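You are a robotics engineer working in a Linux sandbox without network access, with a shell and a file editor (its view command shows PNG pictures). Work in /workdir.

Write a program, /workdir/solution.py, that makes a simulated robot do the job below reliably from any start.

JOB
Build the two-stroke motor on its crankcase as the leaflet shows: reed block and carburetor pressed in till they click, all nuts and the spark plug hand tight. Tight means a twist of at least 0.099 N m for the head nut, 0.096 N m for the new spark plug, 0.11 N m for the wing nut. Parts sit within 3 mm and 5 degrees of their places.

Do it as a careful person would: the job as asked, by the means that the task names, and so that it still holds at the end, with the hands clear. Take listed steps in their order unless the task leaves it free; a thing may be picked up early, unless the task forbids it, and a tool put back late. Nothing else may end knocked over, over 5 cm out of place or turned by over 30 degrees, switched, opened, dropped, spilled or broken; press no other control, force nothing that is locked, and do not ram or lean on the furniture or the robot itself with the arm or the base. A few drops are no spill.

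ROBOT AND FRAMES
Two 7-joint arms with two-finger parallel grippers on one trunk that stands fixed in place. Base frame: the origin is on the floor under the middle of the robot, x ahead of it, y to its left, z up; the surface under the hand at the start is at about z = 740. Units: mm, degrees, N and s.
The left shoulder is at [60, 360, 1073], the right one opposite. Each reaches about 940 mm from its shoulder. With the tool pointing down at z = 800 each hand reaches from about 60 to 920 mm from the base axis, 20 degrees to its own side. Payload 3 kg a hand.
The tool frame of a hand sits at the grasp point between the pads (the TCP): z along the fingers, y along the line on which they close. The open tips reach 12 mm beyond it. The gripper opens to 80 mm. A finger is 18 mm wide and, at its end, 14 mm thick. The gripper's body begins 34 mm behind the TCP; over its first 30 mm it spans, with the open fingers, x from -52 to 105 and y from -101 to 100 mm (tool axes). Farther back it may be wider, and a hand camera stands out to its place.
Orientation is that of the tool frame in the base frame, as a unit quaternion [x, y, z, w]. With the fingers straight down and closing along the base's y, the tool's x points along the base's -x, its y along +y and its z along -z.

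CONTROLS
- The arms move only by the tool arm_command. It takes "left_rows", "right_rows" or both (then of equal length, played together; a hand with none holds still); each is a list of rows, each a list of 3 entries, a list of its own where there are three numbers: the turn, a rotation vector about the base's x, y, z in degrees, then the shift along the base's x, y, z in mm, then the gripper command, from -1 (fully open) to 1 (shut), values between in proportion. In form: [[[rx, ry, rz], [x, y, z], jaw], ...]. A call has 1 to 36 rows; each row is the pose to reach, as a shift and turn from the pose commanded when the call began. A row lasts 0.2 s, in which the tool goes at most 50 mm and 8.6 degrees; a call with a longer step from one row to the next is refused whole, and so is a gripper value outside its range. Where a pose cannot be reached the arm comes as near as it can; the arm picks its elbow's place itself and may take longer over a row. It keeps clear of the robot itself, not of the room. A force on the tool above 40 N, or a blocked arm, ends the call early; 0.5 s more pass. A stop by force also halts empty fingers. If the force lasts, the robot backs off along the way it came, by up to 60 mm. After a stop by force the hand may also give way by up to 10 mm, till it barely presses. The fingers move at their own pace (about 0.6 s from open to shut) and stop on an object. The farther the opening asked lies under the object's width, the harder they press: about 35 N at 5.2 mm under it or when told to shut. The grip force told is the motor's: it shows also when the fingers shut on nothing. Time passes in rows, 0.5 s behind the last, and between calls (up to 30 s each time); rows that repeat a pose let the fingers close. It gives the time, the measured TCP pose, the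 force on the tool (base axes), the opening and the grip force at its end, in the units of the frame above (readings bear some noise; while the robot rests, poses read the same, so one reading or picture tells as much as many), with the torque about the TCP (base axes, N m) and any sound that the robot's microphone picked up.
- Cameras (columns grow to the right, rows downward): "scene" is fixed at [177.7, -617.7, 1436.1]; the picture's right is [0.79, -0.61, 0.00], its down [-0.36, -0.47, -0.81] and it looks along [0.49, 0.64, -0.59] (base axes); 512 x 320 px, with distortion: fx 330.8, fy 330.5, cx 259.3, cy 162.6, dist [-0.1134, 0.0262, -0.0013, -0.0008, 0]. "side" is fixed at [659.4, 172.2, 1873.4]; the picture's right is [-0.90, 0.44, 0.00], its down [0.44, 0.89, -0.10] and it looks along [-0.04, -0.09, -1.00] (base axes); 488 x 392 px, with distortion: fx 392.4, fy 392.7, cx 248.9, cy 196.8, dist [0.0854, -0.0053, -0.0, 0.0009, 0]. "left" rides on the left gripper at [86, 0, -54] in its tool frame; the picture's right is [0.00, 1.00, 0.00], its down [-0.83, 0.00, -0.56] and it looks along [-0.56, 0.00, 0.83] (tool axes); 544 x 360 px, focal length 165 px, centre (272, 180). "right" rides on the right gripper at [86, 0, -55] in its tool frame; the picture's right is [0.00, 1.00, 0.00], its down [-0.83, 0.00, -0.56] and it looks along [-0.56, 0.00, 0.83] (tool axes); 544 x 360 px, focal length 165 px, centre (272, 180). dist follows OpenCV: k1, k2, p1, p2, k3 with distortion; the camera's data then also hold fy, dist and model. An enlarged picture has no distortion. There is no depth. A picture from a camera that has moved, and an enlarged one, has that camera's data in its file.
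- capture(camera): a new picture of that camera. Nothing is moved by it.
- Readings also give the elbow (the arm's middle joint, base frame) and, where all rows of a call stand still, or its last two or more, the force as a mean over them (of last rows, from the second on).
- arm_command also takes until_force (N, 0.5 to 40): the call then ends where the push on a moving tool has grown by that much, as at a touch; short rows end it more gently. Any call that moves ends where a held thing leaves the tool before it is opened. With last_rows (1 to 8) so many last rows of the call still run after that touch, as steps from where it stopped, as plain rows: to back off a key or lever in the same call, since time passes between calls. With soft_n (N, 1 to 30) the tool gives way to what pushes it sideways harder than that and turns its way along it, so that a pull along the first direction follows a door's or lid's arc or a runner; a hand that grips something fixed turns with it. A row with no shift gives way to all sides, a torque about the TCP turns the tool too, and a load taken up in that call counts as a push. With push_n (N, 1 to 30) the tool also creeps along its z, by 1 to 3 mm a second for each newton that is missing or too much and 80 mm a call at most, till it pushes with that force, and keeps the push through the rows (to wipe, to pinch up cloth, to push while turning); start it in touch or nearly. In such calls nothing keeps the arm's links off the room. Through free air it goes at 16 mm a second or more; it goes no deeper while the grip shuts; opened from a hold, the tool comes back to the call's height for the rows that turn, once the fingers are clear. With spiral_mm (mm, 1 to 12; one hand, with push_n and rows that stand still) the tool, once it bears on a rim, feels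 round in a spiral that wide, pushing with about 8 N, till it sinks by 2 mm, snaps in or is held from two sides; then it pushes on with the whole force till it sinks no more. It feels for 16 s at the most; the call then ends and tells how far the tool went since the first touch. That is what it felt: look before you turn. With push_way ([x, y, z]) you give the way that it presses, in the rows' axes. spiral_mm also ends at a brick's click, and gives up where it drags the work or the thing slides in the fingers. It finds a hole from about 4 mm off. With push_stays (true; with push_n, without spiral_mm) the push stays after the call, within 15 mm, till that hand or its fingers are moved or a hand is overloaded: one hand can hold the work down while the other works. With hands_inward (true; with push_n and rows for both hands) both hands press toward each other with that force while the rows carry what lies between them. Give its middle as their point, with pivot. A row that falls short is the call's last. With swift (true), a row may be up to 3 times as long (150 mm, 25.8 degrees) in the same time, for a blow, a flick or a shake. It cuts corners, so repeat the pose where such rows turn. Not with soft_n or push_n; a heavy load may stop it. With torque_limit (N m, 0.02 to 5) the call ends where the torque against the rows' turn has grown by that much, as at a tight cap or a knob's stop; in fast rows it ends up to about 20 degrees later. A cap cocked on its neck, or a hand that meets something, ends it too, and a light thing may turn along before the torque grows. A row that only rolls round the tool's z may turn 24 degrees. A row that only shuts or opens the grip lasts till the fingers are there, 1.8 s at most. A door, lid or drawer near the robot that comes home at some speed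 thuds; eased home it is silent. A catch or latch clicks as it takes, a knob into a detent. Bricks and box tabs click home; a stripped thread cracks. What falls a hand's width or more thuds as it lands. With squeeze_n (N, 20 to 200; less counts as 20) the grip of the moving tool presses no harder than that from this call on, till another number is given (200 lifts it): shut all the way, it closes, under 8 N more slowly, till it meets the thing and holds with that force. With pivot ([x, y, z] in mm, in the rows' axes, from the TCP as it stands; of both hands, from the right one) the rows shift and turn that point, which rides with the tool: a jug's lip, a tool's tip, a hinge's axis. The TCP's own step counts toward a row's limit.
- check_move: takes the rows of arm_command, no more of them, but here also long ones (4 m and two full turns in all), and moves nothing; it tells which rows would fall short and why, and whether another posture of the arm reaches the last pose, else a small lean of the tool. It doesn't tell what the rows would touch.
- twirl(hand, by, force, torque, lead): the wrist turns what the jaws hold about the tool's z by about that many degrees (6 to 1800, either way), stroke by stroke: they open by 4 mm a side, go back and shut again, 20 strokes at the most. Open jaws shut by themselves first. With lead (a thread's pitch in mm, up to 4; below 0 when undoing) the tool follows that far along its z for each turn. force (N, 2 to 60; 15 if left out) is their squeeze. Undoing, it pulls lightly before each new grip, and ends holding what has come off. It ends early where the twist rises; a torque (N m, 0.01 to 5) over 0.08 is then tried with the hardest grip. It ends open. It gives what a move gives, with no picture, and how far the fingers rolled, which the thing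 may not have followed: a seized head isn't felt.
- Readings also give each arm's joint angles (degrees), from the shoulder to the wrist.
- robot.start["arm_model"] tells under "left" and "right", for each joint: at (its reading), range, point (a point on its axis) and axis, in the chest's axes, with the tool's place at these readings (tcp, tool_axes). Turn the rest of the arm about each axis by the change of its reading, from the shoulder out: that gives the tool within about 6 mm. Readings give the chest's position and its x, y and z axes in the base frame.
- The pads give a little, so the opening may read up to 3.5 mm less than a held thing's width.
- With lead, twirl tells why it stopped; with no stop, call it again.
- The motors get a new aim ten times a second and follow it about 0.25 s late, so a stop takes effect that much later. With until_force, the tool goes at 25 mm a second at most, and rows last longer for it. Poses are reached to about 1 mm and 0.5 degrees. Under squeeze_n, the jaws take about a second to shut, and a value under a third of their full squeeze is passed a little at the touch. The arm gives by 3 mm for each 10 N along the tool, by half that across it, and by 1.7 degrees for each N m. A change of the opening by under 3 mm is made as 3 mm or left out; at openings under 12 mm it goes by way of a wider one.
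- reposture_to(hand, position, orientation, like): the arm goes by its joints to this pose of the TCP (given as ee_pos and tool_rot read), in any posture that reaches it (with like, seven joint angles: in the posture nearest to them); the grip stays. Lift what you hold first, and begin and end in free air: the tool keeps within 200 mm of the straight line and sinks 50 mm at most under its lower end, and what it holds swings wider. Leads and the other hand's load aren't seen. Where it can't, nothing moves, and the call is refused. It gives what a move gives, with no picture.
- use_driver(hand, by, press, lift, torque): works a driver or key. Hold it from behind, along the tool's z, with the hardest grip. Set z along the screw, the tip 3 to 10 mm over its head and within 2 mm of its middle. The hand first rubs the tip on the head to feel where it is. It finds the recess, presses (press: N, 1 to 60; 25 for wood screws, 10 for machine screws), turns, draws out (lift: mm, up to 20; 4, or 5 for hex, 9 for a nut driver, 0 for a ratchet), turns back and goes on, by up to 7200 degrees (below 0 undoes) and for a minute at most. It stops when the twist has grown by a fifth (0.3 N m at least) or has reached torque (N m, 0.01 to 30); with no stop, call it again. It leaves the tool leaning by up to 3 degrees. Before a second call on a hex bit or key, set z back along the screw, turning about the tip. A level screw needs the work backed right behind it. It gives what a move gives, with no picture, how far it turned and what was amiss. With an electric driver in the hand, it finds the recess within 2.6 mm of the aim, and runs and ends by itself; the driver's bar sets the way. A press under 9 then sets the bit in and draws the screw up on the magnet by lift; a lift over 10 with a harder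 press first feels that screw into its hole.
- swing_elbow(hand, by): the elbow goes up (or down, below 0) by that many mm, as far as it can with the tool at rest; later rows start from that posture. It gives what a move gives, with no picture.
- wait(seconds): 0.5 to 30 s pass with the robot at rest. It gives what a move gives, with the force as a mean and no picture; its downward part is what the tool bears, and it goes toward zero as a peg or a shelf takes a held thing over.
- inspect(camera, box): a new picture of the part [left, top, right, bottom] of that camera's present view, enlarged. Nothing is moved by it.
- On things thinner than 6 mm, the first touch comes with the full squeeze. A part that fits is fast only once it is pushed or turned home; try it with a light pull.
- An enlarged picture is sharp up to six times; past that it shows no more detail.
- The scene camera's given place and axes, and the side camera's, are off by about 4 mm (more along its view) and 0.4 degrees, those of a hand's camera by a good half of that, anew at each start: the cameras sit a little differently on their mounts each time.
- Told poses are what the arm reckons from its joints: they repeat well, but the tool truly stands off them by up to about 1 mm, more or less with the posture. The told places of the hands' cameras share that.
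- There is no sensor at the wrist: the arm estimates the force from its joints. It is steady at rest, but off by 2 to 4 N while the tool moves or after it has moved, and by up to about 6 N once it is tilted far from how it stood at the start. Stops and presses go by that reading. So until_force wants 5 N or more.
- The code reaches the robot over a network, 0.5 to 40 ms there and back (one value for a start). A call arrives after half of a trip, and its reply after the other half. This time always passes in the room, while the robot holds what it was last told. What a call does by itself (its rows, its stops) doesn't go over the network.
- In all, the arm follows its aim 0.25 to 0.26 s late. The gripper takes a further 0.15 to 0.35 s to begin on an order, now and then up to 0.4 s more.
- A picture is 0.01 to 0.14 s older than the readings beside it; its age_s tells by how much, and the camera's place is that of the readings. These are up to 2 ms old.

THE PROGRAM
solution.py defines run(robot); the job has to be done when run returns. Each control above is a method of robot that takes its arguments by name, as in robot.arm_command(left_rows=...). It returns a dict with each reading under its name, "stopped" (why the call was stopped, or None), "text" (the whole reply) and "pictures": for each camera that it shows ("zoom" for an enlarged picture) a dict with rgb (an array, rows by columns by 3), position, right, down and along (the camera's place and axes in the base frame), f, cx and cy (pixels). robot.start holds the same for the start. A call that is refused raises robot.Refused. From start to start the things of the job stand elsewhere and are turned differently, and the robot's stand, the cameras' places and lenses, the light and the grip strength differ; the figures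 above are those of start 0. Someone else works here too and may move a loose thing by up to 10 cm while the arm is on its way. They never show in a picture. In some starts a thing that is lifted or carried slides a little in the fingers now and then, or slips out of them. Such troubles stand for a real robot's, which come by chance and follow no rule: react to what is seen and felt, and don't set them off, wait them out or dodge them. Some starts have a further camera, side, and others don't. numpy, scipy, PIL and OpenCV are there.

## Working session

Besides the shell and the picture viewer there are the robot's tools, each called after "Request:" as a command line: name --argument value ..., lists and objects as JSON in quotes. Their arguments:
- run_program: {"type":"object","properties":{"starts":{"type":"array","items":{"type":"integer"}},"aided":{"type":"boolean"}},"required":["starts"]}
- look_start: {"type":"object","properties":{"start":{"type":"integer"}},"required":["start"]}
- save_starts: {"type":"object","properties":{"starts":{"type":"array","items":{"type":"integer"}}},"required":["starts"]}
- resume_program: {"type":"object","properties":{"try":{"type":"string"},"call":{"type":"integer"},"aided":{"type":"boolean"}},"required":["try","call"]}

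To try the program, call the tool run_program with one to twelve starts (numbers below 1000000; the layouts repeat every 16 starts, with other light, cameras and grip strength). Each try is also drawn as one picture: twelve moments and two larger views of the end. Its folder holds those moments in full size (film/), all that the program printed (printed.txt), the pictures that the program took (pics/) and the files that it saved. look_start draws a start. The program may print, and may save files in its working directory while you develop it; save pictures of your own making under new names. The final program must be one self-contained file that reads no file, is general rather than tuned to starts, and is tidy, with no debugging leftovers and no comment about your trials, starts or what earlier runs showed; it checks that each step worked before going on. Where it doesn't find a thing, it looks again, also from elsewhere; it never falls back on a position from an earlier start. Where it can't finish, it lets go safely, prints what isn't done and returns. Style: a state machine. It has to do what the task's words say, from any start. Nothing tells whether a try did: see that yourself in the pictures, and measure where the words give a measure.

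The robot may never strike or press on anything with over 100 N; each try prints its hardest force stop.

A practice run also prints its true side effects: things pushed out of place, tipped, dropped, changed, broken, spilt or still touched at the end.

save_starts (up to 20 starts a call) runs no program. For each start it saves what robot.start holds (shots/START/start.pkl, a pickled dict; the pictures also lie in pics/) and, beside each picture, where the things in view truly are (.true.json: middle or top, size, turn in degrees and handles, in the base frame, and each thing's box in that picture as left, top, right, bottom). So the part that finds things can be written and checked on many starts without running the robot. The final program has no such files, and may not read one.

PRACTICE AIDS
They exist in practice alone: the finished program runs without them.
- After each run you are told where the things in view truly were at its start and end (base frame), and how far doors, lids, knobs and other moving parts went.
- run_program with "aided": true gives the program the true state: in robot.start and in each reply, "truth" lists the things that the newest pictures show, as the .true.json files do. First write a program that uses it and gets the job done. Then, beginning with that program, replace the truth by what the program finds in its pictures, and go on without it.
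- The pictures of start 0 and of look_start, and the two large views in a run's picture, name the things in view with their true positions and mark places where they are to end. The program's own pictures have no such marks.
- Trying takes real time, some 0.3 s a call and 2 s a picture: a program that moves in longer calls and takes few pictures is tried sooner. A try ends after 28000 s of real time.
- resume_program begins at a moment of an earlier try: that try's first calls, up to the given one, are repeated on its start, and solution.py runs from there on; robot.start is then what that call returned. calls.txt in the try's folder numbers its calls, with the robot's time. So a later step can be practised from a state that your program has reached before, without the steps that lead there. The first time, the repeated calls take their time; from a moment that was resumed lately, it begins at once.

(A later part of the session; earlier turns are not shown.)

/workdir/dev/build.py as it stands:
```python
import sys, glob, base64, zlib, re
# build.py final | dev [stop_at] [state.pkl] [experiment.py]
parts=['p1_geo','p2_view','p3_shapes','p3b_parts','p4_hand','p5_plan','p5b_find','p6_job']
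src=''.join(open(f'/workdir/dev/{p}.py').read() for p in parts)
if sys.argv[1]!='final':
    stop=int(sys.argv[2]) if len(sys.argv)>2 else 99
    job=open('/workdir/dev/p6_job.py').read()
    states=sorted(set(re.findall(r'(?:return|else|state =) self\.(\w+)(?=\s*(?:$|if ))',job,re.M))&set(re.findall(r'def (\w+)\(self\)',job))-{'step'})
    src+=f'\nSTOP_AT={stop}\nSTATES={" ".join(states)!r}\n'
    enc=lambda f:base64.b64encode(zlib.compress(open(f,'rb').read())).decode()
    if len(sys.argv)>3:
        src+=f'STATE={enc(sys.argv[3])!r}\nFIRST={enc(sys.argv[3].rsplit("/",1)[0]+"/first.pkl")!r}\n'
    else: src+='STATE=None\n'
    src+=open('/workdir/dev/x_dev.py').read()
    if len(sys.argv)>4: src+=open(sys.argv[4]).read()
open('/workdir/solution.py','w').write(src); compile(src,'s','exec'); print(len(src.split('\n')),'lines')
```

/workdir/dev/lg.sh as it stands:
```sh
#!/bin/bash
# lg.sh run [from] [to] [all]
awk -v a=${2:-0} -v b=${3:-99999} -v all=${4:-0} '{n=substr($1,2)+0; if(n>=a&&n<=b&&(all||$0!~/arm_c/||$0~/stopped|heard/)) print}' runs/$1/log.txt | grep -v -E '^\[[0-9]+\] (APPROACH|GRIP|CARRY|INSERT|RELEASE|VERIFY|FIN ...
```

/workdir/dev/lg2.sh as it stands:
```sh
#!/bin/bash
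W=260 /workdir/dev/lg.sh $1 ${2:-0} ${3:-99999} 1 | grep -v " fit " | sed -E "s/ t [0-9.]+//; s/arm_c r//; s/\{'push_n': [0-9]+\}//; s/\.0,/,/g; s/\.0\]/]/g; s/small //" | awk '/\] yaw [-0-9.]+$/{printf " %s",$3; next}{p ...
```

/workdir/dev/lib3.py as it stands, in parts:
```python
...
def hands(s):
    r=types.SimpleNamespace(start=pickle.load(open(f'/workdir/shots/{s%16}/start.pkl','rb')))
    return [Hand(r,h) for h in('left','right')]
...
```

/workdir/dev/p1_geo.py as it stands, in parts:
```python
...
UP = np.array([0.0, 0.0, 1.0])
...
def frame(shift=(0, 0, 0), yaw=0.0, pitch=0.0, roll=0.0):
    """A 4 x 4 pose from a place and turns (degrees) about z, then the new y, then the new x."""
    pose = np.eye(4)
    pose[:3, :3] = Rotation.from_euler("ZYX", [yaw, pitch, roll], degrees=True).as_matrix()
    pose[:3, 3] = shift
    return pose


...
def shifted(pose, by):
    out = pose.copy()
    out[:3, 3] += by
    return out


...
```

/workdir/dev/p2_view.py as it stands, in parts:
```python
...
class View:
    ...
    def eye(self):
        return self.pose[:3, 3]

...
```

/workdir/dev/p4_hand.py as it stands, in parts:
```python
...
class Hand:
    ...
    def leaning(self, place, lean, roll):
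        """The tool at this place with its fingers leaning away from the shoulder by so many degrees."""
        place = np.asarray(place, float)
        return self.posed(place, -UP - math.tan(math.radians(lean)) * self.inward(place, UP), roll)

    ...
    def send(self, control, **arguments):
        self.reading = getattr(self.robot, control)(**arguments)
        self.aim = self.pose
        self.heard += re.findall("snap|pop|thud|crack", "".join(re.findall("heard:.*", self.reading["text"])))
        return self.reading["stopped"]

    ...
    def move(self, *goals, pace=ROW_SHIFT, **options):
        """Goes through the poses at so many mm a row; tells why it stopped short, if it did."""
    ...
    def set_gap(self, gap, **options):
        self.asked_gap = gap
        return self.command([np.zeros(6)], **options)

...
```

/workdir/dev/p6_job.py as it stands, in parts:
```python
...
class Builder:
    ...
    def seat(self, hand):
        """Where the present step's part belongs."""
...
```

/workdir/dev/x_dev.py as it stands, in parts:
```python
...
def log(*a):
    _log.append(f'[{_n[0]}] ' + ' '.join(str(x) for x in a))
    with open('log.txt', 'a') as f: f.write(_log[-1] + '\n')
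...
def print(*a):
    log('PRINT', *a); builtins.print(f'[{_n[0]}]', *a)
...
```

View /tmp/a.png

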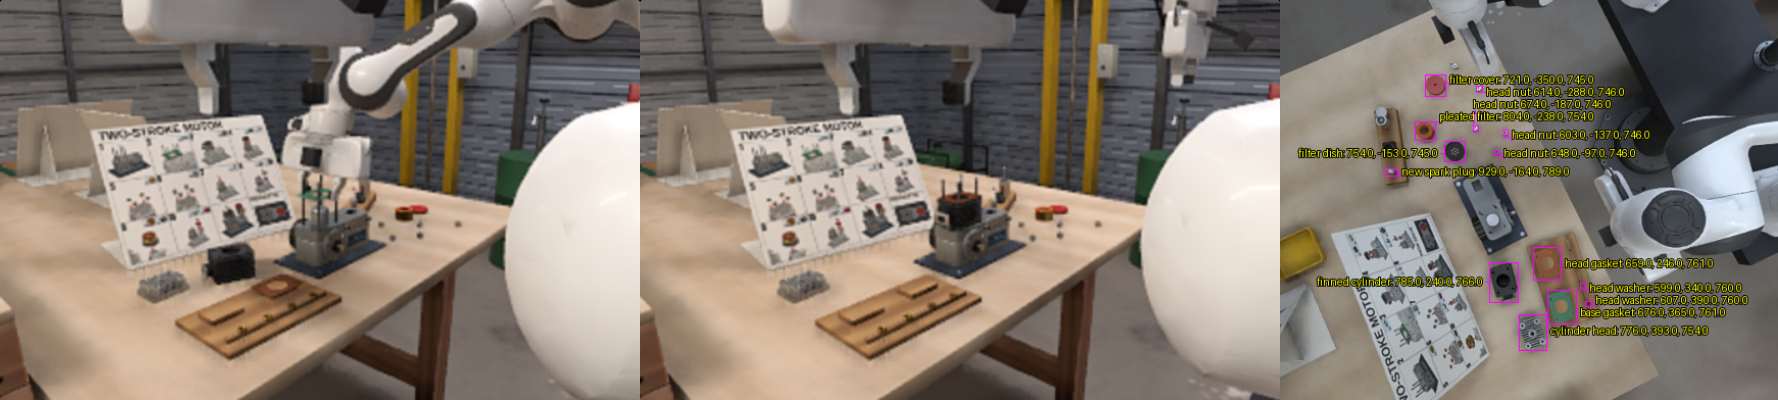

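```bash
cd /workdir; W=210 dev/lg.sh 036_start1 466 495 1 | grep -v " fit " | sed -E "s/ M \[[^]]*\]//; s/arm_c r//"; echo; W=210 dev/lg.sh 036_start11 546 562 1 | grep -v " fit " | sed -E "s/ M \[[^]]*\]//; s/arm_c r//"
```

```text
[466]  11 [612.7, -288.4, 831.6] F [-0.6, 0.2, 1.3] gap 80.0 0.0 t 1420.4 
[468]  1 [612.7, -288.3, 831.6] F [-1.5, -0.2, 1.3] gap 43.0 0.0 t 1421.8 
[469]  3 [612.8, -288.6, 791.2] F [-0.5, 0.9, 1.2] gap 43.0 0.1 t 1423.1 
[470]  9 {'until_force': 10} [612.6, -289.0, 756.3] F [0.2, -0.5, 1.4] gap 43.0 0.1 t 1425.4 
[471] NOTE before [0.68 0.06 16.87] plan [0. 0. 17.]
[472]  1 {'squeeze_n': 200.0} [612.5, -289.0, 756.2] F [0.3, -0.4, 1.1] gap 29.8 35.0 t 1427.2 
[473]  5 [612.8, -289.1, 781.5] F [-1.2, -1.1, -0.7] gap 29.8 35.0 t 1428.7 
[474] NOTE held [0.57 -0.01 16.5 ] slid [-0.1 -0.01 -0.37] [-0.02 -1.16 -0.38] 0.48
[475]  13 [736.6, -21.9, 976.8] F [-0.1, -0.3, 0.3] gap 29.8 34.8 t 1432.2 
[476] NOTE held [0.67 0.02 16.4 ] slid [0.1 0.02 -0.11] [0.02 -0.21 0.13] 0.5
[478]  3 [737.0, -21.9, 949.9] F [-1.6, -0.4, 0.1] gap 29.8 35.1 t 1433.7 
[479] NOTE held [0.78 -0.02 16.36] slid [0.11 -0.04 -0.04] [0.11 0.14 0.14] 0.5
[480]  2 [737.4, -22.1, 945.0] F [-1.2, -0.4, 1.6] gap 29.8 35.1 t 1434.8 
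[481]  6 {'until_force': 6} [736.9, -22.0, 941.7] F [-1.1, 0.5, 4.5] gap 29.8 34.3 t 1436.6 
[481] NOTE first down to 9.11 False
[482]  1 {'until_force': 10} [736.7, -21.9, 941.2] F [-2.2, 0.0, 7.7] gap 29.8 34.8 t 1437.4 
[482] NOTE down to 8.61 of 7.64
[482] RUN_DOWN wing nut 18
[483]  1 [736.8, -22.0, 941.1] F [-0.1, 0.2, 2.4] gap 42.7 0.0 t 1438.9 
[484] NOTE wing nut [-1.03 -0. 5.04] -89.96 0.53
[485]  1 [736.5, -22.2, 956.1] F [-0.8, 0.1, -0.3] gap 42.7 0.0 t 1439.8 
[486]  1 {'squeeze_n': 200} [736.4, -22.0, 956.6] F [-1.1, 0.4, 0.1] gap 9.4 0.0 t 1440.9 
[487]  12 [735.5, -22.2, 954.0] F [-0.8, -0.9, 0.8] gap 9.4 0.1 t 1443.8 
[488]  4 {'until_force': 6} [735.6, -22.3, 943.8] F [-1.6, 0.8, 1.2] gap 9.4 0.0 t 1445.2 
[489]  15 [735.5, -21.9, 944.3] F [-0.6, -0.6, 0.4] gap 8.5 0.0 t 1449.4 
[490]  2 [735.6, -22.2, 956.3] F [-0.3, 0.2, -0.9] gap 8.5 0.1 t 1450.3 
[491]  21 [735.7, -22.0, 954.3] F [-0.2, -0.2, 0.5] gap 8.5 0.1 t 1455.0 
[492]  4 [736.4, -22.0, 955.5] F [0.2, -0.2, 0.6] gap 8.5 0.0 t 1456.4 
[493]  4 {'until_force': 6} [736.5, -22.0, 951.7] F [0.6, 0.0, 1.1] gap 8.5 0.1 t 1457.7 stopped in row 4 (right hand): the force on the tool changed by as much as was asked; the co
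[494]  2 [736.3, -21.9, 962.7] F [-0.1, -0.4, 0.2] gap 8.5 0.1 t 1458.7 
[494] PRINT Not done: stopped in row 4 (right hand): the force on the tool changed by as much as was asked; the commanded pose now lies on the row's line, as far along as the tool got
[494] END 1715

[546]  3 [735.6, -22.8, 949.4] F [-0.4, -1.2, 0.4] gap 29.6 34.9 t 1530.5 
[547] NOTE held [-0.47 -0.07 16.33] slid [0.27 -0.02 -0.19] [0.04 0.25 0.07] 0.41
[548]  2 [735.6, -22.8, 944.9] F [-1.0, -1.8, 1.1] gap 29.6 34.7 t 1531.7 
[549]  6 {'until_force': 6} [735.9, -22.8, 940.9] F [-1.4, -1.3, 2.8] gap 29.6 34.9 t 1533.5 
[549] NOTE first down to 8.44 False
[549] NOTE down to 8.44 of 7.67
[549] RUN_DOWN wing nut 18
[550]  1 [735.6, -23.0, 939.8] F [-1.2, -1.5, 1.4] gap 42.5 0.1 t 1534.6 
[551] NOTE wing nut [-0.18 -0.04 5.18] 89.19 0.45
[552]  1 [735.9, -22.8, 957.8] F [-2.5, -0.5, 0.4] gap 42.5 0.0 t 1535.5 
[553]  1 {'squeeze_n': 200} [735.8, -22.8, 957.9] F [-2.4, -0.6, 0.9] gap 9.6 0.0 t 1536.6 
[554]  12 [735.7, -22.9, 954.8] F [-1.0, 1.5, -0.1] gap 9.6 0.0 t 1539.5 
[555]  4 {'until_force': 6} [735.9, -22.9, 944.7] F [-1.7, 0.5, 0.8] gap 9.6 0.0 t 1540.9 
[556]  15 [735.7, -23.1, 944.2] F [0.5, 0.2, -0.4] gap 8.1 0.0 t 1545.0 
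[557]  2 [736.1, -22.9, 956.4] F [-0.3, -0.3, -0.2] gap 8.1 0.2 t 1546.0 
[558]  21 [735.6, -23.5, 955.3] F [-1.3, 0.6, 0.3] gap 8.1 0.1 t 1550.7 
[559]  4 [735.6, -23.5, 955.0] F [-1.0, -0.5, -1.1] gap 8.1 0.0 t 1552.1 
[560]  4 {'until_force': 6} [736.0, -22.0, 951.5] F [-0.3, -0.2, 0.0] gap 8.1 0.1 t 1553.5 heard: pop stopped in row 4 (right hand): the force on the tool changed by as much as was
[561]  2 [735.3, -23.0, 962.7] F [-0.5, -1.0, -1.4] gap 8.1 0.0 t 1554.5 heard: snap
[561] PRINT Not done: stopped in row 4 (right hand): the force on the tool changed by as much as was asked; the commanded pose now lies on the row's line, as far along as the tool got
[561] END 1941
```

```bash
cd /workdir; grep -h -o "twirl . 0 {[^}]*}" runs/02*/log.txt runs/03[0-5]*/log.txt | sort | uniq -c | sort -rn | head -20; for r in 2 10 3 8; do echo "== $r"; awk '/TIGHTEN/{f=1} f' runs/036_start$r/log.txt | grep -E "twirl|NOTE off|heard|TRUTH" | head -${N:-22} | sed -E "s/\{[^}]*\}//; s/ +/ /g; s/ M \[[^]]*\]//; s/ t [0-9.]+//; s/fingers rolled/rolled/; s/strokes: 1//; s/twirl r 0//; s/gap.*rolled/rolled/" | cut -c1-150; done
```

```text
     12 twirl r 0 {'by': 55, 'force': 15, 'torque': 0.16, 'lead': 0.8}
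      6 twirl r 0 {'by': 50, 'force': 15, 'torque': 0.16, 'lead': 0.8}
      1 twirl r 0 {'by': 400, 'force': 6, 'torque': 0.14, 'lead': 0.8}
      1 twirl r 0 {'by': 360, 'force': 15, 'torque': 0.16}
      1 twirl r 0 {'by': 150, 'force': 30, 'torque': 0.15, 'lead': 0.8}
== 2
[572] NOTE off [ 0.22 -0.28] -0.03 3
[573]  [735.2, -22.3, 934.7] F [1.5, -0.1, 0.0] rolled: 55.0 
[582] NOTE off [-0.11 -0.18] 0.82 1
[583]  [735.1, -21.9, 934.8] F [-0.1, 0.0, 0.4] rolled: 55.0 
[587] NOTE off [0.3 0.06] 0.49 4
[588]  [735.7, -22.3, 934.2] F [0.4, -1.2, -0.3] rolled: 34.0  stopped: it has come off its thread and is still held
[591] NOTE off [0.12 0.22] 0.93 4
[592]  [735.5, -21.7, 934.5] F [-0.5, -0.4, -0.1] rolled: 55.0 
[599] NOTE off [-0.17 -0.22] -0.14 2
[600]  [735.7, -21.7, 932.8] F [0.2, 0.1, -0.8] rolled: 38.0  stopped: the grip shut on nothing
[611] NOTE off [-0.3 1.17] 17.62 0
[612]  [734.1, -21.4, 934.4] F [-0.7, -0.2, -0.1] rolled: 55.0 
[624] NOTE off [-0.46 -0.34] 7.56 0
[625]  [736.0, -20.9, 934.3] F [1.5, 0.3, 0.7] rolled: 16.0  stopped: it has come off its thread and is still held
[626] arm_c r 1 [736.0, -20.9, 934.4] F [1.8, -0.6, 0.3] gap 42.2 0.0 heard: snap
[633] NOTE off [0.18 0.24] -0.19 2
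[634]  [734.8, -22.0, 934.0] F [0.5, 0.6, -1.5] rolled: 29.0  stopped: it has come off its thread and is still held
[637] NOTE off [0.64 0.22] 3.04 4
[638]  [734.8, -21.7, 932.8] F [-1.4, -0.2, 0.7] rolled: 38.0  stopped: the grip shut on nothing
[649] NOTE off [ 0.9 -0.71] -0.41 0
[650]  [735.3, -21.1, 934.0] F [1.4, 0.4, 0.9] rolled: 55.0 
[655] NOTE off [-0.49 -0.24] -0.76 3
== 10
[576] NOTE off [0.87 0.08] 0.18 2
[577]  [734.7, -22.0, 934.3] F [0.4, -2.8, -1.2] rolled: 55.0 
[588] NOTE off [ 0.05 -0.78] -0.52 0
[589]  [733.8, -21.3, 934.1] F [-0.7, -2.7, -1.0] rolled: 55.0 
[597] NOTE off [-0.24 0.22] -0.1 2
[598]  [733.9, -22.8, 934.2] F [2.8, -0.8, -2.3] rolled: 55.0  stopped: it has come off its thread and is still held
[599] arm_c r 1 [733.9, -22.8, 934.3] F [1.4, -1.2, -2.8] gap 41.9 0.1 heard: snap, snap
[609] NOTE off [-0.12 -0.12] -0.45 0
[610]  [735.1, -22.3, 934.2] F [1.6, -1.2, -1.9] rolled: 55.0  stopped: it has come off its thread and is still held
[621] NOTE off [-0.26 0.23] -2.12 0
[622]  [733.5, -21.0, 934.0] F [1.2, -1.6, -0.7] rolled: 55.0 
[629] NOTE off [-0.23 0.21] 3.46 2
[630]  [733.7, -21.7, 933.6] F [0.9, -0.7, -2.2] rolled: 55.0 
[641] NOTE off [-0.47 0.01] 0.38 0
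[642]  [733.4, -21.4, 934.6] F [-0.9, -0.8, -0.4] rolled: 55.0 strokes: 2
[653] NOTE off [-0.34 -0.55] -0.8 0
[654]  [734.0, -21.9, 934.1] F [1.1, 0.5, -1.2] rolled: 55.0 
[659] NOTE off [-0.16 0.24] 0.43 3
[660]  [733.5, -21.5, 934.4] F [0.3, -0.6, -0.3] rolled: 55.0 
[671] NOTE off [-0.63 -0.38] 8.5 0
[672]  [734.1, -22.5, 933.5] F [-0.8, -0.7, -1.6] rolled: 55.0 
[683] NOTE off [-0.62 0.94] 16.89 0
== 3
[568] NOTE off [ 0.9 -0.17] -3.2 4
[569]  [735.8, -20.8, 934.0] F [-0.1, -0.2, -1.8] rolled: 55.0 
[572] NOTE off [ 0.65 -0.29] -2.83 4
[573]  [735.6, -20.9, 935.1] F [5.6, 0.3, -2.1] rolled: 38.0  stopped: it has come off its thread and is still held
[574] arm_c r 1 [735.4, -21.0, 935.0] F [-2.2, -0.4, -2.9] gap 42.2 0.0 heard: snap stops so far: 1, the hardest at 40 N
[581] NOTE off [-0.57 -0.01] -0.04 2
[582]  [736.0, -22.0, 934.2] F [0.2, -2.7, -2.2] rolled: 55.0 
[585] NOTE off [0.85 0.01] 0.06 4
[586]  [735.6, -20.7, 934.2] F [-0.2, -0.8, -1.6] rolled: 55.0 
[589] NOTE off [ 0.78 -0.02] 1.25 4
[590]  [735.9, -20.9, 935.0] F [-0.2, -1.3, -1.0] rolled: 25.0 strokes: 2 stopped: the twist at the wrist rose to the torque asked for
[599] TRUTH ('head nut', [755.0, 53.0, 909.0], -99.0, 0, [903.0, 915.0]) ('head nut', [715.0, 107.0, 909.0], -26.0, 0, [903.0, 915.0]) ('head nut', [7
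== 8
[560] NOTE off [0.34 0.26] -0.0 3
[561]  [734.8, -22.0, 932.9] F [-1.0, -0.6, -0.3] rolled: 55.0 
[568] NOTE off [0.31 0.22] -0.05 2
[569]  [734.7, -21.6, 933.9] F [-1.3, -1.3, 1.0] rolled: 55.0 
[573] NOTE off [ 0.23 -0.01] 0.16 4
[574]  [735.0, -22.3, 933.8] F [-2.4, 0.3, -0.8] rolled: 55.0 
[585] NOTE off [-0.8 0.1] 0.39 0
[586]  [734.5, -22.1, 933.2] F [-0.9, -0.5, -0.5] rolled: 55.0  stopped: it has come off its thread and is still held
[595] NOTE off [ 0.38 -0.19] -0.09 1
[596]  [734.4, -22.0, 934.5] F [-0.7, 0.4, 0.3] rolled: 2.0 strokes: 2 stopped: the twist at the wrist rose to the torque asked for
[605] TRUTH ('head nut', [755.0, 53.0, 909.0], -101.0, 0, [903.0, 915.0]) ('head nut', [755.0, 107.0, 909.0], -33.0, 0, [903.0, 915.0]) ('head nut', [
```

```bash
cd /workdir; grep -h -A1 -B2 "'by': 360, 'force': 15" runs/02*/log.txt | cut -c1-330; grep -h -A1 "'by': 400, 'force': 6" runs/02*/log.txt | cut -c1-330; for r in 0 3 8 2 10; do d=036_start$r; [ $r = 0 ] && d=035_start0; echo $d; grep "NOTE wing nut" runs/$d/log.txt | head -3; awk '/RUN_DOWN/{f=1} /TIGHTEN/{f=0} f' runs/$d/log.txt | grep -c "until_force"; grep -o "('wing nut[^)]*)" runs/$d/log.txt | tail -1; done; cat dev/e1.py | head -40; ls runs/028_start0/*.pkl
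```

```text
[523]     twirl r 0 {'by': 400, 'force': 6, 'torque': 0.14, 'lead': 0.8} [734.9, -21.3, 937.3] F [0.0, -1.1, 0.6] M [-0.09, 0.01, 0.17] gap 30.1 20.9 t 1490.3 heard: pop fingers rolled: 60.0 strokes: 1 stopped: it has come off its thread and is still held
[524] TRUTH ('filter cover', [735.0, -21.0, 912.0], -44.0, 0, [907.0, 917.0]) ('reed block', [735.0, -22.0, 821.0], 89.0, 0, [800.0, 841.0]) ('small carburetor', [734.0, -36.0, 879.0], -92.0, 0, [831.0, 927.0]) ('wing nut', [735.0, -21.0, 931.0], -150.0, 0, [922.0, 940.0])
035_start0
[519]   NOTE wing nut [-0.45  0.14  5.02] -90.28 0.56
[588]   NOTE wing nut [0.21 0.31 0.33] 173.92 0.47
[590]   NOTE wing nut [ 0.19 -0.42  0.12] 167.96 0.51
11
036_start3
[493]   NOTE wing nut [-0.73 -0.14  4.85] 91.49 0.54
[568]   NOTE wing nut [-0.18 -0.51  0.26] 166.24 0.52
[572]   NOTE wing nut [-0.34 -0.42  0.18] -68.34 0.47
12
036_start8
[483]   NOTE wing nut [-0.82  0.1   5.06] 90.16 0.54
[558]   NOTE wing nut [-0.35 -0.44  0.53] 167.32 0.52
[560]   NOTE wing nut [-0.5  -0.54  0.28] 167.34 0.54
12
036_start2
[495]   NOTE wing nut [-0.92 -0.08  4.94] 90.38 0.51
[570]   NOTE wing nut [-0.24 -0.29  0.28] 169.38 0.51
[572]   NOTE wing nut [-0.46 -0.55  0.31] 169.42 0.51
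12
036_start10
[497]   NOTE wing nut [-0.11  0.04  4.99] 89.61 0.5
[572]   NOTE wing nut [ 0.3  -0.13  0.32] 166.41 0.49
[574]   NOTE wing nut [ 0.48 -0.09  0.31] 166.65 0.52
12
def TT(self,hand):
    hand.robot.inspect(camera=hand.side,box=[136,90,408,270]); tr(self,'wing','carb','reed','cover')
def SEE(self,hand,h,yaw,span=(0,-8,8)):
    kind=WING; nut=frame(self.seat(hand)[:3,3]+h*UP,yaw)
    view=hand.look(around(kind.shape,nut,5))
    p,c=track(view,kind.shape,[turned(nut,y) for y in span],grid(0.5,(-1,1),(-1,1),(-1,1)),0.5,np.array([1,1,0.3,.5,.5,10]),np.eye(4))
    log('nut h',(p-self.seat(hand))[:3,3],'yaw',round(yaw_of(p),1),round(c,2)); return p
def EXPERIMENT(self):
    hand=self.hands[1]; hand.set_gap(38)
    nut=frame(self.seat(hand)[:3,3],-8)
    goal=min((nut@hold_for(0,0,a,0) for a in (90,270)),key=lambda g:abs(hand.roll(g)+60))
    for F in (12,20,30,38):
        hand.move(shifted(goal,3*UP),pace=8)
        hand.move(shifted(goal,-20*UP),pace=0.7,until_force=F)
        hand.send('wait',seconds=1)
        hand.move(shifted(goal,8*UP),pace=2)
        hand.send('wait',seconds=1)
    hand.move(shifted(hand.pose,60*UP),pace=10); TT(self,hand)
    return None
runs/028_start0/first.pkl
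runs/028_start0/views.pkl
```

```bash
cd /workdir; cat > dev/e1.py <<'E'
def EXPERIMENT(self):
    hand=self.hands[1]; hand.set_gap(42)
    top=hand.leaning(self.seat(hand)[:3,3]+60*UP,0,-60)
    hand.move(shifted(hand.pose,40*UP)); hand.move(top)
    def raw(rz=0,d=(0,0,0),n=1):
        p=hand.pose
        rows=[[[0,0,rz*(i+1)/n],[x*(i+1)/n for x in d],-0.05] for i in range(n)]
        hand.send('arm_command',right_rows=rows); return (hand.pose-p)[:3,3]
    for ax in (0,1):
        for st,n in ((0.1,10),(-0.1,10),(0.3,8),(-0.3,8)):
            d=np.eye(3)[ax]*st
            log('R step',d,np.array([raw(0,d) for _ in range(n)]).T.round(1).tolist())
    for rz,n in ((-20,1),(-20,3),(-20,3),(20,3),(55,7),(-55,7),(-20,1),(-20,1),(60,8)):
        log('R roll',rz,n,raw(rz,n=n),hand.reading['right_joint angles'])
    log('R still',[raw().round(1).tolist() for _ in range(4)])
    return None
E
python dev/build.py dev 99 runs/019_start0/state_500.pkl dev/e1.py
```

```text
1638 lines
```

Request:
resume_program --try "028_start0" --call 646 --aided true

```text
start 0: the program ran to its end; ended at 1742 s after 89 calls; force stops 0; side effects: none; picture: runs/037_start0/film.png
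truly, at the start (base frame, mm): base gasket middle [676.0, 365.0, 761.0], turned -98.0 degrees; finned cylinder middle [785.0, 240.0, 766.0], turned -101.0 degrees; head gasket middle [659.0, 246.0, 761.0], turned -98.0 degrees; cylinder head middle [776.0, 393.0, 754.0], turned -99.0 degrees; head washer middle [607.0, 390.0, 760.0], turned -98.0 degrees; head washer middle [599.0, 340.0, 760.0], turned -98.0 degrees; head washer middle [592.0, 291.0, 760.0], turned -98.0 degrees; head washer middle [585.0, 241.0, 760.0], turned -98.0 degrees; filter dish middle [754.0, -153.0, 745.0], turned -104.0 degrees; pleated filter middle [804.0, -238.0, 754.0], turned -108.0 degrees; filter cover middle [721.0, -350.0, 745.0], turned -101.0 degrees; head nut middle [603.0, -137.0, 746.0], turned -53.0 degrees; head nut middle [674.0, -187.0, 746.0], turned -42.0 degrees; head nut middle [648.0, -97.0, 746.0], turned -31.0 degrees; head nut middle [614.0, -288.0, 746.0], turned -33.0 degrees; new spark plug middle [929.0, -164.0, 789.0], turned -106.0 degrees
truly, at the end (base frame, mm): finned cylinder middle [735.0, 88.0, 848.0], turned -90.0 degrees; head gasket middle [735.0, 80.0, 874.0], turned -90.0 degrees; cylinder head middle [735.0, 80.0, 889.0], turned -90.0 degrees; head washer middle [715.0, 53.0, 901.0], turned 22.0 degrees; filter dish middle [735.0, -21.0, 889.0], turned -134.0 degrees; pleated filter middle [736.0, -22.0, 900.0], turned -93.0 degrees; filter cover middle [735.0, -22.0, 912.0], turned -41.0 degrees; head nut middle [755.0, 53.0, 909.0], turned -38.0 degrees; head nut middle [755.0, 107.0, 909.0], turned -2.0 degrees; head nut middle [715.0, 107.0, 909.0], turned 33.0 degrees; head nut middle [715.0, 53.0, 909.0], turned -90.0 degrees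; new spark plug middle [735.0, 80.0, 926.0], turned -135.0 degrees; reed block middle [735.0, -22.0, 821.0], turned 90.0 degrees; small carburetor middle [735.0, -36.0, 879.0], turned -90.0 degrees; wing nut middle [735.0, -22.0, 926.0], turned -8.0 degrees; parts block middle [907.0, -239.0, 753.0], turned -106.0 degrees
```

```bash
cd /workdir; grep " R " runs/037_start0/log.txt | cut -c1-250
```

```text
[514] R step [0.1 0.  0. ] [[0.7, 0.0, 0.0, 0.0, 0.0, 0.0, 0.0, 0.0, 0.0, 0.0], [-0.7, 0.1, 0.0, 0.0, 0.0, 0.0, 0.0, 0.0, 0.0, 0.0], [-0.2, 0.0, 0.0, 0.0, 0.0, 0.0, 0.0, 0.0, 0.0, 0.0]]
[524] R step [-0.1 -0.  -0. ] [[0.0, 0.0, 0.0, 0.0, 0.0, 0.0, 0.0, 0.0, 0.0, 0.0], [0.0, 0.0, 0.0, 0.0, 0.0, 0.0, 0.0, 0.0, 0.0, 0.0], [0.0, 0.0, 0.0, 0.0, 0.0, 0.0, 0.0, 0.0, 0.0, 0.0]]
[532] R step [0.3 0.  0. ] [[0.0, 0.0, 0.0, 0.5, 0.0, 0.6, 0.1, 0.8], [0.0, 0.0, 0.0, -0.8, 0.1, 0.9, 0.0, -0.7], [0.0, 0.0, 0.0, 0.1, 0.0, -0.2, 0.3, -0.1]]
[540] R step [-0.3 -0.  -0. ] [[-0.8, 0.0, 0.0, -0.5, -0.6, 0.0, 0.0, 0.0], [0.7, -0.1, 0.0, -0.4, 0.4, 0.0, -0.1, 0.1], [-0.2, 0.0, -0.1, -0.2, 0.6, 0.0, -0.1, 0.1]]
[550] R step [0.  0.1 0. ] [[0.0, 0.0, 0.0, -1.1, 0.0, 0.0, 0.0, 0.0, 0.0, 0.0], [-0.1, 0.1, -0.1, 0.6, 0.0, -0.1, 0.0, 0.1, -0.1, 0.1], [0.0, 0.0, 0.0, 0.0, 0.0, 0.0, 0.0, 0.0, 0.0, 0.0]]
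[560] R step [-0.  -0.1 -0. ] [[0.0, 0.0, 0.0, 0.0, 0.0, 0.0, 0.0, 0.0, 0.0, 0.0], [-0.1, 0.0, 0.0, 0.1, 0.0, -0.1, 0.0, 0.1, 0.0, 0.0], [0.0, 0.0, 0.0, 0.0, 0.0, 0.0, 0.0, 0.0, 0.0, 0.0]]
[568] R step [0.  0.3 0. ] [[0.0, 0.0, 0.0, 0.0, 0.6, 0.0, -0.6, 0.0], [-0.1, 0.0, 0.1, 0.0, 0.9, -0.1, 0.6, 0.0], [0.0, 0.0, 0.0, 0.0, 0.0, 0.1, 0.2, -0.1]]
[576] R step [-0.  -0.3 -0. ] [[0.0, 0.0, 0.6, 0.0, -0.4, -0.1, 0.0, 0.0], [0.0, 0.0, -0.6, 0.1, -0.9, 0.0, 0.0, 0.0], [-0.1, 0.1, -0.2, 0.1, 0.2, -0.1, 0.0, 0.1]]
[577] R roll -20 1 [ 0.8 -0.8 -0.8] [26.5, 44.4, 0.2, 66.1, -0.2, 69.7, -39.6]
[578] R roll -20 3 [-0.7 -0.3  0.8] [28.3, 44.1, -2.7, 66.8, 2.1, 69.2, -20.8]
[579] R roll -20 3 [ 0.3  0.5 -0.2] [31.8, 44.3, -8.1, 66.8, 6.3, 69.2, -2.6]
[580] R roll 20 3 [-0.3  0.2 -0.6] [29.6, 44.2, -4.6, 66.6, 3.6, 69.3, -21.5]
[581] R roll 55 7 [-0.1 -0.1  0.8] [23.5, 44.2, 4.8, 66.6, -3.7, 69.4, -73.3]
[582] R roll -55 7 [ 0.2 -0.1 -0.8] [28.7, 44.1, -3.3, 66.8, 2.6, 69.1, -21.0]
[583] R roll -20 1 [-0.2  0.3  0.1] [30.7, 44.1, -6.3, 66.9, 4.9, 69.1, -1.8]
[584] R roll -20 1 [0. 0. 0.] [32.6, 44.3, -9.3, 67.0, 7.1, 69.1, 17.1]
[585] R roll 60 8 [ 0.4 -0.6  0.3] [27.6, 44.1, -1.6, 66.6, 1.2, 69.3, -40.8]
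[589] R still [[-0.1, 0.1, 0.0], [0.0, 0.0, 0.0], [0.0, 0.0, 0.0], [0.0, 0.0, 0.0]]
```

```bash
cd /workdir; python - <<'E'
import cv2,numpy as np
ims=[]
for r in (2,10):
    a=cv2.imread(f'runs/036_start{r}/film.png'); print(a.shape); ims.append(a[-a.shape[0]*2//5:])
cv2.imwrite('/tmp/a.png',np.vstack(ims))
E
grep -E "heard" runs/036_start2/log.txt | awk -F'heard' '{print substr($1,1,16), $2}' | cut -c1-50 | tr '\n' ';'; echo;  grep -E "heard" runs/036_start10/log.txt | awk -F'heard' '{print substr($1,1,16), $2}' | cut -c1-50 | tr '\n' ';'
```

```text
(1000, 1280, 3)
(1000, 1280, 3)
[406]     arm_c  : snap stopped in row 30 (right h;[407]     arm_c  : snap;[625]     twirl  : pop fingers rolled: 16.0 stroke;[626]     arm_c  : snap;[656]     twirl  : pop fingers rolled: 38.0 stroke;
[384]     arm_c  : snap stopped in row 27 (right h;[408]     arm_c  : snap stopped in row 31 (right h;[409]     arm_c  : pop;[410]     arm_c  : snap;[598]     twirl  : pop, pop fingers rolled: 55.0 s;[599]     arm_c  : snap, snap;[610]     twirl  : pop fingers rolled: 55.0 stroke;
```

View /tmp/a.png

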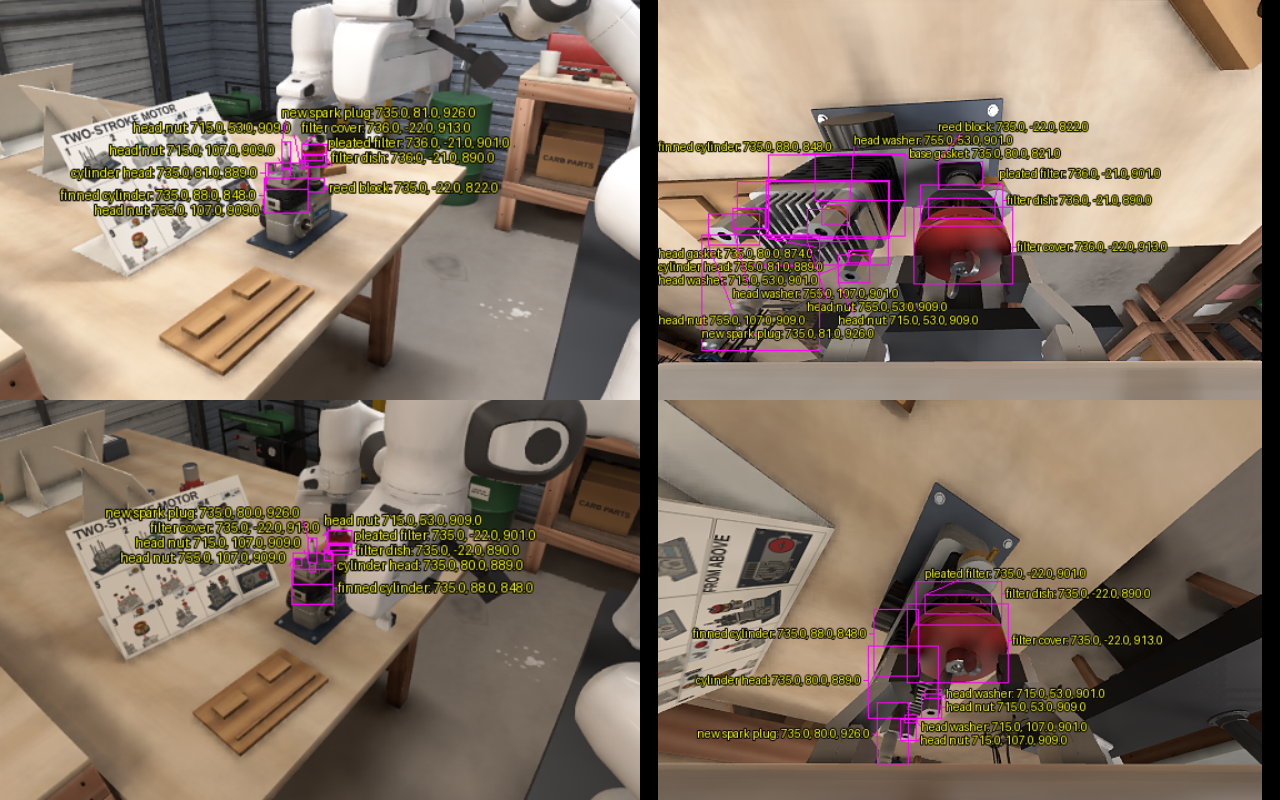

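```bash
cd /workdir; cat > dev/e1.py <<'E'
def EXPERIMENT(self):
    hand=self.hands[1]; hand.set_gap(42)
    top=hand.leaning(self.seat(hand)[:3,3]+60*UP,0,-60)
    hand.move(shifted(hand.pose,40*UP)); hand.move(top)
    for rz in (20,20,20,-60,10,5,100,-100,0,0):
        p=hand.pose; q=list(hand.reading['right_joint angles']); q[6]+=rz; t=hand.reading['time']
        g=p@frame(yaw=rz)
        try:
            hand.send('reposture_to',hand='right',position=g[:3,3].tolist(),orientation=Rotation.from_matrix(g[:3,:3]).as_quat().tolist(),like=q)
        except Exception as e: log('R refused',e)
        log('R',rz,(hand.pose-p)[:3,3],hand.reading['right_joint angles'],round(hand.reading['time']-t,1))
    return None
E
python dev/build.py dev 99 runs/019_start0/state_500.pkl dev/e1.py
```

```text
1634 lines
```

Request:
resume_program --try "028_start0" --call 646

```text
start 0: the program ran to its end; ended at 1689 s after 14 calls; force stops 0; side effects: none; picture: runs/038_start0/film.png
truly, at the start (base frame, mm): base gasket middle [676.0, 365.0, 761.0], turned -98.0 degrees; finned cylinder middle [785.0, 240.0, 766.0], turned -101.0 degrees; head gasket middle [659.0, 246.0, 761.0], turned -98.0 degrees; cylinder head middle [776.0, 393.0, 754.0], turned -99.0 degrees; head washer middle [607.0, 390.0, 760.0], turned -98.0 degrees; head washer middle [599.0, 340.0, 760.0], turned -98.0 degrees; head washer middle [592.0, 291.0, 760.0], turned -98.0 degrees; head washer middle [585.0, 241.0, 760.0], turned -98.0 degrees; filter dish middle [754.0, -153.0, 745.0], turned -104.0 degrees; pleated filter middle [804.0, -238.0, 754.0], turned -108.0 degrees; filter cover middle [721.0, -350.0, 745.0], turned -101.0 degrees; head nut middle [603.0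, -137.0, 746.0], turned -53.0 degrees; head nut middle [674.0, -187.0, 746.0], turned -42.0 degrees; head nut middle [648.0, -97.0, 746.0], turned -31.0 degrees; head nut middle [614.0, -288.0, 746.0], turned -33.0 degrees; new spark plug middle [929.0, -164.0, 789.0], turned -106.0 degrees
truly, at the end (base frame, mm): finned cylinder middle [735.0, 88.0, 848.0], turned -90.0 degrees; cylinder head middle [735.0, 80.0, 889.0], turned -90.0 degrees; head washer middle [715.0, 53.0, 901.0], turned 22.0 degrees; head washer middle [755.0, 54.0, 901.0], turned -39.0 degrees; filter dish middle [735.0, -21.0, 889.0], turned -134.0 degrees; pleated filter middle [736.0, -22.0, 900.0], turned -93.0 degrees; filter cover middle [735.0, -22.0, 912.0], turned -41.0 degrees; head nut middle [755.0, 53.0, 909.0], turned -38.0 degrees; head nut middle [755.0, 107.0, 909.0], turned -2.0 degrees; head nut middle [715.0, 107.0, 909.0], turned 33.0 degrees; head nut middle [715.0, 53.0, 909.0], turned -90.0 degrees; new spark plug middle [735.0, 80.0, 926.0], turned -135.0 degrees; reed block middle [735.0, -22.0, 821.0], turned 90.0 degrees; small carburetor middle [735.0, -36.0, 879.0], turned -90.0 degrees; wing nut middle [735.0, -22.0, 926.0], turned -8.0 degrees; parts block middle [907.0, -239.0, 753.0], turned -106.0 degrees
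```

```bash
cd /workdir; d=$(ls -d runs/* | tail -1); grep " R " $d/log.txt | cut -c1-250; grep repos $d/log.txt | tail -1 | cut -c200-700
```

```text
[505] R 20 [0.3 0.  0.2] [24.2, 44.2, 3.8, 66.5, -2.9, 69.4, -38.6] 1.2
[506] R 20 [-0.2 -0.1 -0.4] [24.1, 44.2, 3.8, 66.5, -2.9, 69.4, -18.3] 1.2
[507] R 20 [-0.3 -0.2  0.6] [24.3, 44.0, 3.5, 66.8, -2.7, 69.3, 1.8] 1.2
[508] R -60 [ 0.4  0.1 -0.1] [23.3, 44.2, 5.1, 66.5, -3.9, 69.5, -57.8] 2.2
[509] R 10 [ 0.2 -0.5 -0.2] [24.3, 44.2, 3.5, 66.5, -2.7, 69.5, -48.1] 1.0
[510] R 5 [ 0.1 -0.2 -0.1] [24.8, 44.2, 2.7, 66.5, -2.1, 69.5, -43.3] 0.8
[511] R 100 [ 0.1  0.  -0.4] [25.4, 44.2, 1.8, 66.4, -1.4, 69.5, 56.4] 3.1
[512] R -100 [ 0.1 -0.1  0.1] [23.9, 44.3, 4.0, 66.4, -3.1, 69.5, -43.0] 3.1
[513] R 0 [0.  0.1 0.1] [24.0, 44.3, 4.0, 66.4, -3.0, 69.5, -42.9] 0.8
[514] R 0 [0. 0. 0.] [24.0, 44.3, 4.0, 66.4, -3.0, 69.5, -42.9] 0.8
69.5, -42.9]} [736.3, -22.9, 976.9] F [-0.3, -0.5, 1.8] M [-0.2, 0.07, -0.03] gap 41.6 0.1 t 1688.8 
```

```bash
cd /workdir; for r in 1 3 5 8 11; do echo -n "$r: "; grep -E "heard|PRESS|come off" runs/036_start$r/log.txt | sed -E 's/^(\[[0-9]+\]) +(\w+ \w+).*(heard: [a-z, ]*(snap|pop|thud)).*/\1 \2 \3/; s/^(\[[0-9]+\]) +twirl.*come off.*/\1 OFF/' | grep -v thud| cut -c1-40 | tr '\n' ';'; echo; done; W=200 dev/lg.sh 036_start3 400 410 1 | grep -v " fit "| sed -E "s/ M \[[^]]*\]//"; W=200 dev/lg.sh 036_start2 378 386 1 | grep -v " fit "| sed -E "s/ M \[[^]]*\]//"
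```

```text
1: [369] PRESS reed block 13;[370] arm_c r heard: snap;[393] PRESS carburetor 14;[394] arm_c r heard: snap;[395] arm_c r heard: pop;[396] arm_c r heard: snap;
3: [380] PRESS reed block 13;[381] arm_c r heard: snap;[403] PRESS carburetor 14;[404] arm_c r heard: snap;[573] twirl r heard: pop;[574] arm_c r heard: snap;[591] PRESS_STACK wing nut 18;
5: [377] PRESS reed block 13;[378] arm_c r heard: snap;[401] PRESS carburetor 14;[402] arm_c r heard: snap;
8: [368] PRESS reed block 13;[369] arm_c r heard: snap;[392] PRESS carburetor 14;[393] arm_c r heard: snap;[586] OFF;[597] PRESS_STACK wing nut 18;
11: [436] PRESS reed block 13;[437] arm_c r heard: snap;[459] PRESS carburetor 14;[460] arm_c r heard: snap;[560] arm_c r heard: pop;[561] arm_c r heard: snap;
[400] NOTE held [-10.83 0.02 58.36] slid [0.1 -0.07 -0.15] [0.02 -0.06 0.05] 0.62
[401] arm_c r 2 [736.6, -22.0, 912.8] F [1.1, -0.5, -1.2] gap 4.3 31.9 t 1298.1 
[402] arm_c r 12 {'until_force': 6} [737.4, -22.1, 903.7] F [0.9, -0.7, -3.6] gap 4.3 32.1 t 1301.1 
[402] NOTE first down to 3.85 False
[403] arm_c r 3 {'until_force': 10} [737.2, -21.9, 900.0] F [-2.1, -1.0, 0.5] gap 4.3 31.8 t 1302.2 
[403] NOTE down to 0.15 of 0.0
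[403] PRESS carburetor 14
[404] arm_c r 35 {'until_force': 30} [736.0, -21.7, 897.3] F [-1.4, 0.4, -4.7] gap 4.3 31.8 t 1307.9 heard: snap stops so far: 1, the hardest at 40 N stopped in row 26 (right ha
[404] NOTE pressed to -2.56
[405] arm_c r 1 [737.3, -22.5, 897.2] F [0.1, -0.2, 0.5] gap 20.5 0.1 t 1308.8 stops so far: 1, the hardest at 40 N
[406] arm_c r 2 [738.0, -22.4, 906.2] F [1.5, -0.3, -6.6] gap 20.5 0.0 t 1309.7 stops so far: 1, the hardest at 40 N
[407] arm_c r 2 [737.5, -22.4, 940.4] F [-1.8, 0.0, -3.1] gap 20.5 0.0 t 1310.6 stops so far: 1, the hardest at 40 N
[408] arm_c r 1 [737.5, -22.3, 940.2] F [-1.9, 0.0, -3.1] gap 79.9 0.1 t 1312.2 stops so far: 1, the hardest at 40 N
[409] NOTE verify [-0.06 0.15 0.09] [0.01 0.14 0.95] 0.72
[409] TRUTH
[409] CHOOSE filter dish 15
[409] plan right 14 (740.38,-140.04,739.43) y-0.0 t0.0 hold (0.00,0.00,14.74) y45.0 t5.0 rock 0.0 yaw 75 rel 0.0 spot False
[410] arm_c r 18 [740.3, -139.8, 828.3] F [1.7, -0.7, -2.6] gap 79.9 0.0 t 1317.1 stops so far: 1, the hardest at 40 N
[378] arm_c r 3 [737.9, -23.2, 875.7] F [-0.6, 0.1, 0.1] gap 27.7 20.6 t 1269.2 
[379] NOTE held [9.37 -1.52 30.67] slid [1.91 2.39 4.3 ] [-7.2 6.85 4.26] 0.55
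[380] arm_c r 2 [735.8, -26.1, 874.3] F [-0.6, -0.4, 0.2] gap 28.1 21.6 t 1270.3 
[381] arm_c r 12 {'until_force': 6} [735.3, -25.1, 866.3] F [1.2, 1.3, 2.6] gap 28.1 21.9 t 1273.3 
[381] NOTE first down to 14.85 False
[382] arm_c r 9 {'until_force': 10} [736.6, -24.6, 857.7] F [2.1, 2.0, 2.1] gap 28.1 21.4 t 1275.6 stopped in row 9 (right hand): the force on the tool changed by as much as was
[382] NOTE down to 6.27 of 0.0
[382] PRESS reed block 13
[383] arm_c r 35 {'until_force': 30} [736.0, -25.6, 846.5] F [-2.4, 2.0, 24.5] gap 28.7 18.5 t 1283.1 
[383] NOTE pressed to -4.95
[384] arm_c r 1 [735.8, -25.6, 847.0] F [0.0, 0.8, 1.1] gap 42.6 0.1 t 1285.5 
[385] arm_c r 3 [732.8, -26.3, 851.7] F [0.3, -0.9, 0.6] gap 42.6 0.1 t 1286.6 
[386] arm_c r 2 [733.0, -26.4, 887.0] F [-0.1, -1.3, -0.7] gap 42.6 0.0 t 1287.5 
```

```bash
cd /workdir; W=330 dev/lg.sh 009_start3 70 77 1 | grep -v " fit "| sed -E "s/ M \[[^]]*\]//";  W=330 dev/lg.sh 015_start3 134 140 1 | grep -v " fit "| sed -E "s/ M \[[^]]*\]//"; grep -h -E "gap [0-9.]+ [23][0-9]" runs/036_start*/log.txt | grep -c .; for r in 1 2 3 5 8 10 11 13; do grep -m3 "squeeze_n': 200" runs/036_start$r/log.txt | grep -o "gap [0-9.]* [0-9.]*" | tr '\n' ' '; echo; done
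```

```text
[70] arm_c l 1 [803.9, 242.8, 867.8] F [-2.0, 0.0, -0.5] gap 73.9 0.0 t 138.5 
[71] arm_c l 2 [802.3, 242.6, 827.4] F [-1.9, 1.1, 0.2] gap 73.9 0.1 t 139.4 
[72] arm_c l 9 {'until_force': 10} [803.1, 241.9, 793.1] F [-1.3, 0.6, 0.3] gap 73.9 0.0 t 141.7 
[74] arm_c l 1 {'squeeze_n': 200.0} [802.9, 241.9, 793.2] F [-0.5, 0.7, 0.1] gap 57.8 32.0 t 143.4 
[75] arm_c l 5 [803.7, 242.5, 818.2] F [-1.3, -0.7, -1.9] gap 57.8 31.9 t 144.9 
[76] arm_c l 10 [789.2, 207.7, 1011.1] F [-0.9, -0.6, -0.5] gap 5.6 0.0 t 147.0 heard: thud stopped in row 6 (left hand): the held thing left the tool
[76] PRINT stopped on the way: stopped in row 6 (left hand): the held thing left the tool
[76] PRINT cylinder: it slipped out
[76] SURVEY cylinder 1
[77] arm_c l 19 [399.7, 469.9, 1102.9] F [-1.1, 0.6, 0.3] gap 0.0 25.3 t 151.6 
[134] arm_c l 1 {'until_force': 8} [803.2, 382.2, 756.0] F [-1.0, 1.0, -1.1] gap 73.9 0.1 t 269.4 
[135] NOTE before [0.66 0.06 16.27] plan [0. 0. 16.]
[136] arm_c l 1 {'squeeze_n': 200.0} [803.1, 382.1, 756.0] F [-1.7, 0.8, -0.7] gap 57.8 32.5 t 271.1 
[137] arm_c l 5 [803.4, 382.4, 780.5] F [-1.8, 0.0, -3.0] gap 57.8 31.7 t 272.7 
[138] NOTE held [0.66 -0.03 16.18] slid [-0.01 -0.03 -0.09] [-0. 0.05 -0.02] 0.62
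[139] arm_c l 24 [803.1, 382.1, 912.5] F [-2.1, 0.5, -1.6] gap 5.9 0.0 t 274.3 stopped in row 4 (left hand): the held thing left the tool
[139] LOST cylinder head 3
[139] PRINT Not done: it slipped out
[139] END 357
812
gap 20.6 35.0 gap 58.0 35.0 gap 13.2 34.7 
gap 59.4 37.3 gap 57.8 37.1 gap 13.2 37.0 
gap 57.8 32.6 gap 58.1 31.6 gap 13.2 32.0 
gap 20.6 37.3 gap 58.2 36.7 gap 12.5 37.2 
gap 57.8 30.2 gap 58.1 30.2 gap 13.3 30.2 
gap 57.9 37.2 gap 57.9 36.9 gap 13.1 36.8 
gap 20.7 34.9 gap 58.1 34.3 gap 13.3 35.7 
gap 57.9 35.4 gap 57.9 35.5 gap 13.2 35.9 
```

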